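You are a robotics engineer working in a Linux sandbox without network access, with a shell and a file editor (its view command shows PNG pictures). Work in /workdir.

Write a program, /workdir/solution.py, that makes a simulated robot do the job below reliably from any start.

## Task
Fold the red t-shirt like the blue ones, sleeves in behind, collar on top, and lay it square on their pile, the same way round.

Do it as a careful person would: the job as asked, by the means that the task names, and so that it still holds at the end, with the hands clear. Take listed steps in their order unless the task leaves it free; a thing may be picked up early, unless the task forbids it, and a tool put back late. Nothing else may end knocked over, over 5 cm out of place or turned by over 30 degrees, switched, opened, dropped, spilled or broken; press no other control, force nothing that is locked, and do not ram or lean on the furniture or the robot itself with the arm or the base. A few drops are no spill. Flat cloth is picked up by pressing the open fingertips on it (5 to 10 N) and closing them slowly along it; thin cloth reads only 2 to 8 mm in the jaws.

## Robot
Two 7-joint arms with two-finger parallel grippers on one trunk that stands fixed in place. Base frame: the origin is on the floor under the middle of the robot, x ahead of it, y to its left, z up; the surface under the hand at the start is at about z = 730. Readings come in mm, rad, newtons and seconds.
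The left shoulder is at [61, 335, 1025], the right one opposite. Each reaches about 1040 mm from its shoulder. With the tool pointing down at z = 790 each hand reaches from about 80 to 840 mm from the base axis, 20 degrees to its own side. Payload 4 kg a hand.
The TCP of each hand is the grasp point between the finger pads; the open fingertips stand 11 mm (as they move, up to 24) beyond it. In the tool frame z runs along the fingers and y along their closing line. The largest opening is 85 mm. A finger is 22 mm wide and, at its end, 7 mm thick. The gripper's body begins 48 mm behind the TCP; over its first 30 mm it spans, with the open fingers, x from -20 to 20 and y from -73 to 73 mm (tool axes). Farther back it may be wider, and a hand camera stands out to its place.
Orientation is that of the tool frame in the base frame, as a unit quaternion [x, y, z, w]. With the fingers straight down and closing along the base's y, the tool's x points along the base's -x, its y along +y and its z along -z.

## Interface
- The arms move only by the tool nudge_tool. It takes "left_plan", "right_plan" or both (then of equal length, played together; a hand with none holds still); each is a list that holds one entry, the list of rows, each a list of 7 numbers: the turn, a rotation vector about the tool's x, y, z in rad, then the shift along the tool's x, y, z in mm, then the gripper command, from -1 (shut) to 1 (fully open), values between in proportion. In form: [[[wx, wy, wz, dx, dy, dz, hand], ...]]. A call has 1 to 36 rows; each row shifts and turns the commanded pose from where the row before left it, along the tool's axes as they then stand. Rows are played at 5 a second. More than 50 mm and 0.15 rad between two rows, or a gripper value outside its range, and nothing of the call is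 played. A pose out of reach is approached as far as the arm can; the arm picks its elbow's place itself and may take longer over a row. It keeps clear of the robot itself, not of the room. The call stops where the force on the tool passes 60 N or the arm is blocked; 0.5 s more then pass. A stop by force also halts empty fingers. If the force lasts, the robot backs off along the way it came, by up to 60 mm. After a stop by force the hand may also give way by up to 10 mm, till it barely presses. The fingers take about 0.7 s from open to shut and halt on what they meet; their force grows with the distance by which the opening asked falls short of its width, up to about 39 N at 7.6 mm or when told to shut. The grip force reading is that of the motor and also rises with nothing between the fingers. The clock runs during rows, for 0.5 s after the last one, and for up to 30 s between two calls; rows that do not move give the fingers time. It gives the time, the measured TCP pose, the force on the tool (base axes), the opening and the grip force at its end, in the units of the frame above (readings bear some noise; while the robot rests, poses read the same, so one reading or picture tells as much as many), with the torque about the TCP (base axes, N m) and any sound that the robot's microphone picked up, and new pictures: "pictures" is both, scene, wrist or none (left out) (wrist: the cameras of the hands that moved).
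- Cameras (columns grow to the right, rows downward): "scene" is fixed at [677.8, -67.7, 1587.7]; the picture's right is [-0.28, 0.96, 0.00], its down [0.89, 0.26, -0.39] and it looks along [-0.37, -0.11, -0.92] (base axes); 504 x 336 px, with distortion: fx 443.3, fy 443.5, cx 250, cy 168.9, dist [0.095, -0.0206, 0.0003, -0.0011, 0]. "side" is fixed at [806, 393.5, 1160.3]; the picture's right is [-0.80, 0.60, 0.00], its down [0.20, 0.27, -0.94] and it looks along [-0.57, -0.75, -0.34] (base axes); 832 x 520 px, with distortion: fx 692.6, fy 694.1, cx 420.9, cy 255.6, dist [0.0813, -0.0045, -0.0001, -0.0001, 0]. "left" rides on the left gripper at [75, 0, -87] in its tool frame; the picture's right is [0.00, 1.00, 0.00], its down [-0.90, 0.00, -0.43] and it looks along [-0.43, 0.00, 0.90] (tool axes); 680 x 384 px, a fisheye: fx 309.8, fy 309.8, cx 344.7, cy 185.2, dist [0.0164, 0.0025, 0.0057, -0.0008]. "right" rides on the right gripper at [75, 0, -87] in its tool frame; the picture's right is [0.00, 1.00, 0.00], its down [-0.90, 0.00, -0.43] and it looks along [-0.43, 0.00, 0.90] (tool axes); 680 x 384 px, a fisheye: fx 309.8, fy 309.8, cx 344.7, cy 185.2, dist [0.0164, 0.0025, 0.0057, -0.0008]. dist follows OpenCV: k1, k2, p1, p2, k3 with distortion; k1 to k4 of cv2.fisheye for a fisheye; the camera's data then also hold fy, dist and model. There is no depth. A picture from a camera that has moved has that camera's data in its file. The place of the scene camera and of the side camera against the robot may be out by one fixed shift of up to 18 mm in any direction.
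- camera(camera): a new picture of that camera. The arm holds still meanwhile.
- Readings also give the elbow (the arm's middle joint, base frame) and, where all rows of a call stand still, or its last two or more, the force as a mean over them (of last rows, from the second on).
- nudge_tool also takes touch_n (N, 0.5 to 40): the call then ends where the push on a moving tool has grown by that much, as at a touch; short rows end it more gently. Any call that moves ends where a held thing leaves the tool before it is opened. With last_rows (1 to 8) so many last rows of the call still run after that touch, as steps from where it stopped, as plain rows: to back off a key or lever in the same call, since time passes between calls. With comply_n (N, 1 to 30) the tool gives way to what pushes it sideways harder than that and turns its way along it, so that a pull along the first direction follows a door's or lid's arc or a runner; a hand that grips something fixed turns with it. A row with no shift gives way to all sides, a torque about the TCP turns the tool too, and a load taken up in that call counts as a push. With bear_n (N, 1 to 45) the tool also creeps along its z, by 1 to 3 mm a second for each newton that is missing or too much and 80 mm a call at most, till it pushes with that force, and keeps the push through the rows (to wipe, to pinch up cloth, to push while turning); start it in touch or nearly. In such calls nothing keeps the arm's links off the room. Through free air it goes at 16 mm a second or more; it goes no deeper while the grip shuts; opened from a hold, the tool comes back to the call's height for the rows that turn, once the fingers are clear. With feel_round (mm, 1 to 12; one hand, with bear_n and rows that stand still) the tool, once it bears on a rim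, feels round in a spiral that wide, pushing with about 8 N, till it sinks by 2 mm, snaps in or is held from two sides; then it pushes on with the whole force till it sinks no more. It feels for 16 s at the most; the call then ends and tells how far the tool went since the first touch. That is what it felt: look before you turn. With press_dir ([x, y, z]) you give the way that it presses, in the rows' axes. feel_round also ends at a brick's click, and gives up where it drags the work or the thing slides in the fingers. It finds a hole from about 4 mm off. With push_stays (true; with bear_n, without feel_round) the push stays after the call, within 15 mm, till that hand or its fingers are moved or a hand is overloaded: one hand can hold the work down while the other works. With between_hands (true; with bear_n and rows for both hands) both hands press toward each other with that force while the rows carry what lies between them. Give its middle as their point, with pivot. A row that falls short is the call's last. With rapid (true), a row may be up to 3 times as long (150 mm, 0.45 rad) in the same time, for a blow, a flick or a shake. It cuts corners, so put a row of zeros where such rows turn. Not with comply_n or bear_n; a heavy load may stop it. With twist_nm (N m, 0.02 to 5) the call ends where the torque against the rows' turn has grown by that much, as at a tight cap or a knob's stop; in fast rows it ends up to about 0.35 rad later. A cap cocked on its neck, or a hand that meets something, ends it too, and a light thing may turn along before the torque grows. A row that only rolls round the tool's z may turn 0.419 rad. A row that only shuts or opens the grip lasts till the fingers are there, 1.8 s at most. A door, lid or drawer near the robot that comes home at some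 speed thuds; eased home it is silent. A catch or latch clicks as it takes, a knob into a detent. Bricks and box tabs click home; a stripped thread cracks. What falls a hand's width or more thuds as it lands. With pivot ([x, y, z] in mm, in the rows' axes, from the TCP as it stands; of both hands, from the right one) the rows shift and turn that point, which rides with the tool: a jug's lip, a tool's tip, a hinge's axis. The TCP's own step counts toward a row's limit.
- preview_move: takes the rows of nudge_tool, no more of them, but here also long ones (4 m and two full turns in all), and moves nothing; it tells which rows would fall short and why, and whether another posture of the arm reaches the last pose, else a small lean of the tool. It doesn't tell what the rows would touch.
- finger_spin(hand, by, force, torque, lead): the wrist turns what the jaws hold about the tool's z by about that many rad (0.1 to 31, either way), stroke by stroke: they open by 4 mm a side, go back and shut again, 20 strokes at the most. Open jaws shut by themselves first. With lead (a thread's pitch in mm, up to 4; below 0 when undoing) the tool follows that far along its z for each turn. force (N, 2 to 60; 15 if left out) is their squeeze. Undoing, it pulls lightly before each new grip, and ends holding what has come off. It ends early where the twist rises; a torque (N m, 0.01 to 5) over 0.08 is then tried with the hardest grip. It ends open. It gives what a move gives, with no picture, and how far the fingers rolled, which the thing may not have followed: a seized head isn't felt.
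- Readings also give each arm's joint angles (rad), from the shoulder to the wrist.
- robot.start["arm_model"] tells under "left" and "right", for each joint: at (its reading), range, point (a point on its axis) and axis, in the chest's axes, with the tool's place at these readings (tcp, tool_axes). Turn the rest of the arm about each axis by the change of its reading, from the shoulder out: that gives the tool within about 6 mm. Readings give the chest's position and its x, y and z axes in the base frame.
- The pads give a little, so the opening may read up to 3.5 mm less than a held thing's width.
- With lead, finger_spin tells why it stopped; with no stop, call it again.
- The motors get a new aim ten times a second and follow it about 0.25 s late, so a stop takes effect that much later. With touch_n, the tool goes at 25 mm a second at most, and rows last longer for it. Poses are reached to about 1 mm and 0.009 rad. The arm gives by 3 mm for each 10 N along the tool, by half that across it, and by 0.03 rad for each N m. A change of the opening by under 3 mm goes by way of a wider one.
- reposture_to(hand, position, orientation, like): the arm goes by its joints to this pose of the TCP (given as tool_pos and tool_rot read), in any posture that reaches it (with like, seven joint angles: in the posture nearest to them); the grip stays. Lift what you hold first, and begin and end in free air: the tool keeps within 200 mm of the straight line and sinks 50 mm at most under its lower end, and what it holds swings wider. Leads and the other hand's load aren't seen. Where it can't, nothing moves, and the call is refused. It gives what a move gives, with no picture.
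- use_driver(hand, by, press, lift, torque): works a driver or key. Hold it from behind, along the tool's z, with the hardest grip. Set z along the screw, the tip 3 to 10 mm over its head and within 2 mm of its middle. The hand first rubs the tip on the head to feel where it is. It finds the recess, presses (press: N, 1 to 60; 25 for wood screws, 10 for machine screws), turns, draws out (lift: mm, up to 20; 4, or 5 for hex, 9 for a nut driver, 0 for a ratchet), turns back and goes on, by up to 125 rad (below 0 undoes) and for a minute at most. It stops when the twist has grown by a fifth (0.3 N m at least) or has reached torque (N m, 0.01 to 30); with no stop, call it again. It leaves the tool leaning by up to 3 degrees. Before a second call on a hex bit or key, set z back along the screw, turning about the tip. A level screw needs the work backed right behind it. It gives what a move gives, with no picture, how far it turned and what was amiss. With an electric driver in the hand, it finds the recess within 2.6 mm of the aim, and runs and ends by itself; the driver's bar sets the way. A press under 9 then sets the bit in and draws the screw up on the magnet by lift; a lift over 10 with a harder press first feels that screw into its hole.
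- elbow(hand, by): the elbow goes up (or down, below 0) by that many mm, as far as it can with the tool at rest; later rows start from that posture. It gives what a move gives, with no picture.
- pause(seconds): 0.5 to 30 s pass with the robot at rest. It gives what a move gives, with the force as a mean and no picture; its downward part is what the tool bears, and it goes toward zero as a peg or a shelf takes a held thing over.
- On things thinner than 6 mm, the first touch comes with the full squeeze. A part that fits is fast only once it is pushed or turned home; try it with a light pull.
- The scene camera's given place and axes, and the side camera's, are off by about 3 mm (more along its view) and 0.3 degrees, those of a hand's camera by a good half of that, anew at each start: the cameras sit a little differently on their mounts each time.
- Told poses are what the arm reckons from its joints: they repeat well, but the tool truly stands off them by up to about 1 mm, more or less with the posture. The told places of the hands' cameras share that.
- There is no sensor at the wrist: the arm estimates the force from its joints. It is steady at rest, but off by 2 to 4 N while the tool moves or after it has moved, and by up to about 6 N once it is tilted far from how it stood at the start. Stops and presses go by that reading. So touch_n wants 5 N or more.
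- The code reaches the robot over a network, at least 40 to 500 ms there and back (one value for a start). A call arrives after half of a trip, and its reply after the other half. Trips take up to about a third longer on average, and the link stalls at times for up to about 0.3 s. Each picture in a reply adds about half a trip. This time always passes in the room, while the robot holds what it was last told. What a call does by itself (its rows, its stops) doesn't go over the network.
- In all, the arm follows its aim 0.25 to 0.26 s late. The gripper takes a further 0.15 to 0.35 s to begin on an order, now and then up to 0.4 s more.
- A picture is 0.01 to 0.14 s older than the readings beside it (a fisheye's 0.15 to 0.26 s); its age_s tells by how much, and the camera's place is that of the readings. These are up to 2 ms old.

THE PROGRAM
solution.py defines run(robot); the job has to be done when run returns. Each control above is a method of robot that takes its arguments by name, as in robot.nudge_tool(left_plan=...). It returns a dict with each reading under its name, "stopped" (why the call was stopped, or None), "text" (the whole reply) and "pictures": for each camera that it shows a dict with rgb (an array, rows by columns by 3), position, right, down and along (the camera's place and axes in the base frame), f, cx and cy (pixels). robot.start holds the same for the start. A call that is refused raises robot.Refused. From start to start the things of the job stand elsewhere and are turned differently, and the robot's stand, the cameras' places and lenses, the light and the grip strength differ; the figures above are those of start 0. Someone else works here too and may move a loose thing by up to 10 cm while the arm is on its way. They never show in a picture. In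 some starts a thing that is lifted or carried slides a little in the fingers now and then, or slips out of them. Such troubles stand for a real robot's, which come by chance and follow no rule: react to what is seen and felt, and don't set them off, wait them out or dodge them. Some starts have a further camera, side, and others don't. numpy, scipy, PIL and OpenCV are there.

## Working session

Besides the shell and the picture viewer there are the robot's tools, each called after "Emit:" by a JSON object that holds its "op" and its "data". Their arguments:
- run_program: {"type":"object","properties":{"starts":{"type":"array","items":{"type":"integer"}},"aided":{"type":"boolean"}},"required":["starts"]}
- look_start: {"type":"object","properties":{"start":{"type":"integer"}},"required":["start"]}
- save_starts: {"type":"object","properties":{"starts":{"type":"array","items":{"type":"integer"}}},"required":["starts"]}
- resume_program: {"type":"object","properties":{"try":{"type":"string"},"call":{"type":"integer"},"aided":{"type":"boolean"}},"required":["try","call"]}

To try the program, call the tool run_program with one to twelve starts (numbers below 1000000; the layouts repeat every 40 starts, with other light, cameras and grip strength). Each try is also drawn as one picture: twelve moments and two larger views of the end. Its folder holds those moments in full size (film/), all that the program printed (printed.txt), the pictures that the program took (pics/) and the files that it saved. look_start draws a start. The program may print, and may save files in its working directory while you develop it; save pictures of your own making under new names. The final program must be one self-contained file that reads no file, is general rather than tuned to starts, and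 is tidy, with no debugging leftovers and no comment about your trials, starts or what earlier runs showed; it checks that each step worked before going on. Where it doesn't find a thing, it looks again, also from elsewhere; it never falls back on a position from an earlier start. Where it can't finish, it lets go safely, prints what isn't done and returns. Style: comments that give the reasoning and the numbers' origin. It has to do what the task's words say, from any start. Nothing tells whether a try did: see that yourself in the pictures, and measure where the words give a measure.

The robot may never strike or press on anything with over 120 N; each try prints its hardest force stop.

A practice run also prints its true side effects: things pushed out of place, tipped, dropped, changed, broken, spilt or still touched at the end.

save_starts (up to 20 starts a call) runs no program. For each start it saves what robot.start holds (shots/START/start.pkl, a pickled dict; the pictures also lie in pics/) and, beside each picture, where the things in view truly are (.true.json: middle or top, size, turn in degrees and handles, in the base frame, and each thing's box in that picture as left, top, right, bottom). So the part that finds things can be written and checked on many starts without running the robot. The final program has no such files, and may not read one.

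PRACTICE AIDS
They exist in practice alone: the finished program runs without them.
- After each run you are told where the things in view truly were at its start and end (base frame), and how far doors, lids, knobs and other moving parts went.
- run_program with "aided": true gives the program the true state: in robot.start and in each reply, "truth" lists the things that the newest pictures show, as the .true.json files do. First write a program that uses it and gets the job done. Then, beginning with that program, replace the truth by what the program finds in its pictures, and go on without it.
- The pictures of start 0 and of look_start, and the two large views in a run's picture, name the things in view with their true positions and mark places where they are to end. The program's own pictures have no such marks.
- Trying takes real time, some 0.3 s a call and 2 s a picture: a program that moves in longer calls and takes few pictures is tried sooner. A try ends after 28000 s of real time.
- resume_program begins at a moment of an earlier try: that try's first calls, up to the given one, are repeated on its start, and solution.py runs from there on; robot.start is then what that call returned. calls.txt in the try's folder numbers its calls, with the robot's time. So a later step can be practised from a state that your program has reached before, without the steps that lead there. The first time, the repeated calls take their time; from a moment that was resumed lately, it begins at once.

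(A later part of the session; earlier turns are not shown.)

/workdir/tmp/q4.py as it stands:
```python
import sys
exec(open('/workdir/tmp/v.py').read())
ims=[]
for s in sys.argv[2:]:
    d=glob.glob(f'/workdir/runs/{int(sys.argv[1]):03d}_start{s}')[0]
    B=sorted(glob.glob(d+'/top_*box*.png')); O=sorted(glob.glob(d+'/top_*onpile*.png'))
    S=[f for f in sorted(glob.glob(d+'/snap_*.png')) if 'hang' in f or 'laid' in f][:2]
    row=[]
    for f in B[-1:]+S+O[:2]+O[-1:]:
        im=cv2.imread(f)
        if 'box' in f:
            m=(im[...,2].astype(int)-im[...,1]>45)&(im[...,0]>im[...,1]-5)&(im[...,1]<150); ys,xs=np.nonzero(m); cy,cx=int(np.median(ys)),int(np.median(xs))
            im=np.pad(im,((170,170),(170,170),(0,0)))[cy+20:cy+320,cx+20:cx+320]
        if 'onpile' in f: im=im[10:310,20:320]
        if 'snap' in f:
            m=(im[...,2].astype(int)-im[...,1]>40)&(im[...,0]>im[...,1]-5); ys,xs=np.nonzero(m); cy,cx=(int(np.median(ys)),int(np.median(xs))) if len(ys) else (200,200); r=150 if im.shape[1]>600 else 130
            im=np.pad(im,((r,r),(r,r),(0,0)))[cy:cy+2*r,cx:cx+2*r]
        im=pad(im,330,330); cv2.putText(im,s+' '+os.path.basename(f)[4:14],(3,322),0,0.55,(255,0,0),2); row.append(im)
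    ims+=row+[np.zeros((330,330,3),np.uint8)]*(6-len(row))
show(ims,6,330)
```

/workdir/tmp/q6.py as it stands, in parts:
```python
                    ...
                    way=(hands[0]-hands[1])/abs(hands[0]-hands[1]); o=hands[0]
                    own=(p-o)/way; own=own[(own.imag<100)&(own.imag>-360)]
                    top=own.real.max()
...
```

```bash
cd /workdir; sed -i 's/(own.imag<100)&(own.imag>-360)/(own.imag<360)\&(own.imag>-100)/' tmp/q6.py; python3 tmp/q6.py; grep -E "J pinch|strip at|MATCH" runs/035_start{200,204,218,220,226,228}/log.txt | cut -c1-200
```

```text
032 163 L  246  255  266  255  244  243  240  238 | R   11   25   33   37   32   30   26   16 | holds 33 653 len 680 lean 20,0 o 3.2,4.0 pull 36 n9 boxturn 0.4 pr -28
032 174 L  226  238  244  247  252  247  243  242 | R   35   35   33   32   31   29   21   13 | holds 31 657 len 681 lean 42,0 o 3.7,3.1 pull 47 n5 boxturn -1.8 pr 7
      packet 386.4 283.7 sticks [5.5 1.8 3.9] print off (3.8+2.6j) 97.7
032 179 L  232  233  238  241  252  256  259  262 | R   30   30   34   38   39   38   30   25 | holds 40 655 len 688 lean 42,0 o 3.2,5.6 pull 38 n5 boxturn -3.5 pr 32
032 179 L  235  237  237  244  250  255  259  259 | R   33   34   30   28   30   28   17   15 | holds 20 659 len 696 lean 42,0 o 3.2,3.6 pull 34 n7 boxturn -2.6 pr 1
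      packet 390.5 306.2 sticks [ 2.2 18.   6.8] print off (-4.5+7.5j) 100.0
032 183 L  241  238  232  241  244  246  246  245 | R   15   19   23   26   26   26   27   28 | holds 56 672 len 682 lean 8,0 o 3.5,2.7 pull 30 n5 boxturn 0.7 pr 9
      packet 380.2 283.5 sticks [12.   4.2  3.2] print off (5.8+1.8j) 99.6
032 191 L  245  245  252  262  269  267  264  265 | R   21   28   28   31   34   34   32   24 | holds 42 623 len 690 lean 26,0 o 3.1,4.5 pull 31 n5 boxturn 0.8 pr -17
      packet 388.5 318.3 sticks [10.7  2.1  3.4] print off (1.7-20.7j) 100.0
032 195 L  240  247  252  257  255  249  241  234 | R   24   26   24   24   30   33   32   21 | holds 34 655 len 683 lean 20,0 o 3.1,3.1 pull 30 n6 boxturn 0.7 pr 4
      packet 381.2 290.2 sticks [3.8 2.4 4.6] print off (4+1.1j) 100.0
035 200 L  226  234  236  238  241  249  247  247 | R   34   35   32   32   33   33   29   18 | holds 27 657 len 679 lean 24,0 o 3.1,3.1 pull 38 n8 boxturn -2.3 pr 16
      packet 380.3 291.2 sticks [ 5.9  4.3 10. ] print off (1.2+6.7j) 99.4
035 204 L  254  259  269  271  249  238  246  252 | R   17   22   22   20   23   26   24   14 | holds 44 668 len 684 lean 18,0 o 3.3,2.4 pull 31 n8 boxturn 0.3 pr -11
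      packet 378.5 301.1 sticks [1.8 4.4 5.6] print off (-12.1-10j) 100.0
035 206 L  235  236  234  240  246  239  255  264 | R   30   30   31   32   33   34   29   29 | holds 28 642 len 694 lean 28,0 o 3.1,3.6 pull 28 n4 boxturn -3.4 pr 9
      packet 382.8 315.2 sticks [ 3.6 24.1  6. ] print off (1.8+25.3j) 98.1
035 208 L  235  233  236  246  244  255  262  256 | R   27   26   21   21   20   12    8   11 | holds 33 633 len 684 lean 26,0 o 3.2,5.6 pull 34 n6 boxturn -3.0 pr 15
      packet 377.4 284.3 sticks [4.7 8.2 4.4] print off (2.9+7j) 99.1
035 214 L  232  237  241  252  253  252  248  247 | R   41   43   38   35   15    9    4    1 | holds 28 674 len 684 lean 40,0 o 3.2,3.2 pull 34 n6 boxturn -2.6 pr 0
      packet 374.8 286.7 sticks [2.  4.6 6.2] print off (3.6-0j) 100.0
035 218 L  235  231  235  240  243  243  241  238 | R    9   17   20   24   29   30   27   23 | holds 49 691 len 686 lean 12,0 o 3.2,3.2 pull 35 n9 boxturn 0.1 pr 20
      packet 370.1 282.6 sticks [5.3 6.3 3.9] print off (8.6+9.7j) 99.9
035 220 L  245  254  263  265  259  251  244  240 | R   35   33   27   27   13    5    2   -3 | holds 31 649 len 678 lean 16,0 o 3.2,6.5 pull 37 n6 boxturn -1.8 pr -12
      packet 370.2 301.5 sticks [2.7 3.3 4.6] print off (3.8-16.2j) 100.0
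035 226 L  229  239  243  244  236  227  220  213 | R   30   30   27   29   30   29   20    9 | holds 55 678 len 693 lean 18,0 o 3.1,3.9 pull 31 n6 boxturn -0.1 pr 8
      packet 371.1 283.7 sticks [2.9 2.  2.1] print off (2.4+5.2j) 98.3
035 228 L  257  264  267  264  249  236  222  211 | R   16   19   20   23   24   23   18   17 | holds 60 679 len 679 lean 14,0 o 4.8,2.8 pull 30 n8 boxturn 0.9 pr 9
      packet 377.2 293.1 sticks [2.8 3.9 4.4] print off (-1.5+3.7j) 99.9
035 234 L  240  256  261  264  264  261  276  244 | R   26   31   28   22   20   20   19   20 | holds 45 643 len 678 lean 36,0 o 3.2,3.2 pull 37 n6 boxturn -1.7 pr 3
035 239 L  233  245  251  254  263  259  257  260 | R   20   23   20   21   14   10    4   -3 | holds 37 626 len 664 lean 18,0 o 3.3,4.5 pull 31 n5 boxturn -1.0 pr -17
      packet 379.7 310.7 sticks [18.   2.1  7.3] print off (-8.3-31.9j) 100.0
runs/035_start200/log.txt:MATCH score 45.9 way 69.9 side -1 corner 0 shoulder 0 front 0 {'hem': 0, 'side': 16, 'armpit': 100, 'cuff': 55, 'sleeve': 78, 'shoulder': 47, 'neck': 0}
runs/035_start200/log.txt:MATCH score 105.1 way 94.0 side -1 corner 0 shoulder 0 front 101 {'hem': 23, 'side': 14, 'armpit': 100, 'cuff': 100, 'sleeve': 100, 'shoulder': 100, 'neck': 100}
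runs/035_start200/log.txt:J pinch (657.2+258.2j) (649.2-287.2j) u -590.1 off pile 46.5
runs/035_start200/log.txt:strip at (310-310j) 45.0 cost 33.6
runs/035_start204/log.txt:MATCH score 47.5 way 79.3 side -1 corner 0 shoulder 0 front 0 {'hem': 0, 'side': 20, 'armpit': 100, 'cuff': 66, 'sleeve': 100, 'shoulder': 11, 'neck': 0}
runs/035_start204/log.txt:MATCH score 96.5 way 92.5 side -1 corner 0 shoulder 0 front 101 {'hem': 0, 'side': 18, 'armpit': 100, 'cuff': 100, 'sleeve': 100, 'shoulder': 100, 'neck': 100}
runs/035_start204/log.txt:J pinch (647.7+456.5j) (623.1-81.4j) u -582.9 off pile 46.0
runs/035_start204/log.txt:strip at (320-310j) 50.0 cost 35.9
runs/035_start204/log.txt:MATCH score 58.7 way -65.9 side -1 corner 0 shoulder 0 front 1 {'hem': 0, 'side': 14, 'armpit': 0, 'cuff': 94, 'sleeve': 100, 'shoulder': 100, 'neck': 100}
runs/035_start218/log.txt:MATCH score 53.8 way 168.2 side -1 corner 0 shoulder 0 front 0 {'hem': 0, 'side': 0, 'armpit': 100, 'cuff': 100, 'sleeve': 100, 'shoulder': 58, 'neck': 0}
runs/035_start218/log.txt:MATCH score 104.7 way 94.3 side -1 corner 0 shoulder 0 front 101 {'hem': 40, 'side': 12, 'armpit': 100, 'cuff': 100, 'sleeve': 100, 'shoulder': 100, 'neck': 100}
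runs/035_start218/log.txt:J pinch (590.3+404.8j) (585.9-143.8j) u -598.6 off pile 68.4
runs/035_start218/log.txt:strip at (320-320j) 45.0 cost 9.0
runs/035_start218/log.txt:MATCH score 66.4 way 62.9 side 1 corner 0 shoulder 0 front 1 {'hem': 0, 'side': 20, 'armpit': 0, 'cuff': 100, 'sleeve': 100, 'shoulder': 100, 'neck': 100}
runs/035_start220/log.txt:MATCH score 47.6 way 71.0 side -1 corner 0 shoulder 0 front 0 {'hem': 0, 'side': 16, 'armpit': 100, 'cuff': 55, 'sleeve': 73, 'shoulder': 47, 'neck': 0}
runs/035_start220/log.txt:MATCH score 110.1 way 91.7 side -1 corner 0 shoulder 0 front 101 {'hem': 86, 'side': 16, 'armpit': 100, 'cuff': 100, 'sleeve': 100, 'shoulder': 100, 'neck': 100}
runs/035_start220/log.txt:J pinch (592.4+101.3j) (581.2-446.1j) u -598.8 off pile 23.9
runs/035_start220/log.txt:strip at (300-310j) 50.0 cost 36.8
runs/035_start226/log.txt:MATCH score 44.7 way 75.0 side -1 corner 0 shoulder 0 front 0 {'hem': 0, 'side': 22, 'armpit': 100, 'cuff': 66, 'sleeve': 100, 'shoulder': 5, 'neck': 0}
runs/035_start226/log.txt:MATCH score 109.0 way 86.4 side -1 corner 0 shoulder 0 front 101 {'hem': 100, 'side': 100, 'armpit': 100, 'cuff': 100, 'sleeve': 100, 'shoulder': 88, 'neck': 70}
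runs/035_start226/log.txt:J pinch (640.7+321j) (633.3-234.3j) u -614.3 off pile 40.2
runs/035_start226/log.txt:strip at (300-300j) 45.0 cost 33.3
runs/035_start226/log.txt:MATCH score 67.1 way -125.4 side 1 corner 0 shoulder 0 front 1 {'hem': 0, 'side': 32, 'armpit': 66, 'cuff': 100, 'sleeve': 100, 'shoulder': 100, 'neck': 90}
runs/035_start228/log.txt:MATCH score 53.3 way 150.2 side -1 corner 0 shoulder 0 front 0 {'hem': 0, 'side': 0, 'armpit': 100, 'cuff': 100, 'sleeve': 91, 'shoulder': 47, 'neck': 0}
runs/035_start228/log.txt:MATCH score 98.3 way 92.6 side -1 corner 0 shoulder 0 front 101 {'hem': 0, 'side': 14, 'armpit': 100, 'cuff': 100, 'sleeve': 100, 'shoulder': 100, 'neck': 100}
runs/035_start228/log.txt:J pinch (600.8+257.7j) (588.4-280.9j) u -587.8 off pile 61.8
runs/035_start228/log.txt:MATCH score 93.6 way 91.4 side -1 corner 0 shoulder 0 front 101 {'hem': 63, 'side': 22, 'armpit': 100, 'cuff': 100, 'sleeve': 100, 'shoulder': 100, 'neck': 100}
runs/035_start228/log.txt:J pinch (616.4+253.4j) (586.4-282.9j) u -598.7 off pile 60.5
runs/035_start228/log.txt:strip at (320-320j) 45.0 cost 19.4
runs/035_start228/log.txt:MATCH score 65.8 way 145.8 side 1 corner 0 shoulder 0 front 101 {'hem': 0, 'side': 20, 'armpit': 16, 'cuff': 100, 'sleeve': 100, 'shoulder': 100, 'neck': 100}
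```

```bash
cd /workdir; python3 tmp/q4.py 35 214 226 228 220; grep -A14 "STEP lay_on_pile" runs/035_start214/log.txt | cut -c1-200; grep "pile" runs/035_start214/log.txt | head -8; tail -3 runs/035_start214/log.txt | cut -c1-200;  cat dev/known.py | head -30
```

```text
STEP lay_on_pile
  #66 nudge t=207.1 real=1907 L(481,-272,15) r52 l18 o54.0 F0 sw4 R(672,-423,15) r52 l16 o54.0 F2 sw24 ey-411
  #67 nudge t=211.2 real=1997 L(486,-282,10) r52 l19 o7.6 F10 sw4 R(668,-421,8) r52 l16 o6.4 F9 sw26 ey-412
landing 28.9 150.0
  #68 nudge t=216.1 real=2101 L(439,-422,263) r-11 l33 o6.8 F4 sw12 R(400,-647,271) r-11 l0 o5.6 F2 sw3 ey-442
  #70 nudge t=219.9 real=2186 L(637,-463,57) r-11 l60 o6.8 F3 sw40 R(598,-686,56) r-10 l22 o5.6 F3 sw18 ey-527
  #71 nudge t=221.4 real=2216 L(639,-459,183) r-10 l60 o50.8 F4 sw28 R(598,-687,56) r-11 l22 o5.2 F1 sw18 ey-527
  #72 nudge t=224.1 real=2267 L(639,-460,186) r-10 l60 o50.8 F2 sw28 R(569,-834,56) r-11 l22 o5.6 F2 sw29 ey-612
  #73 nudge t=226.5 real=2300 L(639,-460,185) r-10 l60 o50.8 F3 sw28 R(569,-835,186) r-11 l22 o51.2 F1 sw22 ey-577
  #75 nudge t=229.2 real=2304 L(445,-182,393) r-53 l22 o84.8 F1 sw32 R(569,-835,186) r-11 l22 o51.2 F1 sw22 ey-577
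  #76 repos t=232.1 real=2306 L(445,-182,392) r-53 l22 o84.8 F2 sw32 R(407,-686,392) r-45 l19 o51.2 F1 sw2 ey-387
  #77 nudge t=233.4 real=2311 L(445,-184,392) r-54 l19 o84.8 F1 sw31 R(407,-686,393) r-45 l19 o85.2 F1 sw2 ey-387
  #78 nudge t=235.8 real=2315 L(687,-130,371) r-37 l34 o84.8 F3 sw22 R(675,-675,387) r-29 l25 o85.2 F1 sw8 ey-464
pile (561.8-711.3j) -11.0
SEE box (573.9-643.4j) -25.2 305.1 409.3 sticks [ 5.7 20.9 20.9] print off (89-65.8j) 46.9
pile measured (562.9-710.8j) -10.4 361.9 276.4 top 30.3 sights 5
pile (562.3-710.9j) -11.1 direct
pile (562.2-710.2j) -10.6 direct
J pinch (693.5+22.5j) (695.7-550.7j) u -625.2 off pile 43.2
pile (562.5-712.7j) -11.3 direct
pile (561.8-711.3j) -11.0 direct
STEP lay_on_pile
pile (561.8-711.3j) -11.0
MATCH score 66.9 way -5.7 side -1 corner 0 shoulder 0 front 1 {'hem': 0, 'side': 0, 'armpit': 100, 'cuff': 100, 'sleeve': 100, 'shoulder': 100, 'neck': 90}
SEE box (571.2-624.6j) 63.7 446.2 333.5 sticks [46.8 13.9 20.2] print off (-69.9-20.2j) 49.6
   start (462.7-781.4j) 12 
KNOWN = {0: [[557, -108], [381, 320], [515, -469, -1]], 1: [[510, -159], [381, 320], [552, -473, -5]], 2: [[582, 78], [431, 470], [544, -311, 0]], 3: [[546, -11], [381, 420], [539, -388, 3]], 4: [[553, 100], [381, 520], [542, -266, -2]], 5: [[509, 85], [381, 520], [551, -299, 2]], 6: [[424, -351], [331, 70], [441, -712, -9]], 7: [[456, 30], [331, 470], [525, -317, 7]], 8: [[501, 31], [431, 470], [602, -303, -3]], 9: [[543, -49], [381, 370], [472, -406, 1]], 10: [[468, -209], [331, 270], [481, -516, -5]], 11: [[536, 109], [381, 520], [491, -278, 6]], 12: [[491, 78], [381, 520], [479, -264, -3]], 13: [[494, -59], [331, 370], [490, -420, -3]], 14: [[549, -368], [431, 70], [561, -710, -10]], 15: [[513, 42], [331, 470], [438, -304, 0]], 16: [[553, 98], [381, 520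], [560, -270, -6]], 17: [[474, -204], [381, 220], [531, -594, 1]], 18: [[515, 65], [331, 470], [416, -351, 1]], 19: [[489, -435], [381, 20], [470, -790, -3]], 20: [[439, -281], [331, 170], [401, -607, 1]], 21: [[461, -60], [381, 420], [505, -373, 4]], 22: [[538, 33], [431, 470], [572, -339, 4]], 23: [[434, 46], [331, 470], [438, -327, 8]], 24: [[537, -109], [381, 370], [478, -402, -6]], 25: [[516, -4], [331, 420], [409, -378, -1]], 26: [[574, -70], [381, 370], [570, -412, -5]], 27: [[448, -35], [331, 370], [464, -405, -6]], 28: [[416, -115], [331, 320], [435, -485, 1]], 29: [[569, 76], [431, 470], [519, -345, 1]], 30: [[519, -100], [331, 320], [459, -461, -2]], 31: [[582, -132], [381, 320], [487, -468, -5]], 32: [[544, -26], [381, 420], [499, -366, -5]], 33: [[469, 57], [381, 470], [534, -308, -2]], 34: [[633, 123], [481, 520], [697, -267, -3]], 35: [[586, 65], [431, 470], [534, -327, 6]], 36: [[537, -13], [331, 420], [489, -376, 7]], 37: [[609, 43], [431, 470], [611, -309, -8]], 38: [[444, -58], [331, 320], [481, -438, 2]], 39: [[579, -135], [381, 270], [487, -530, 6]]}
```

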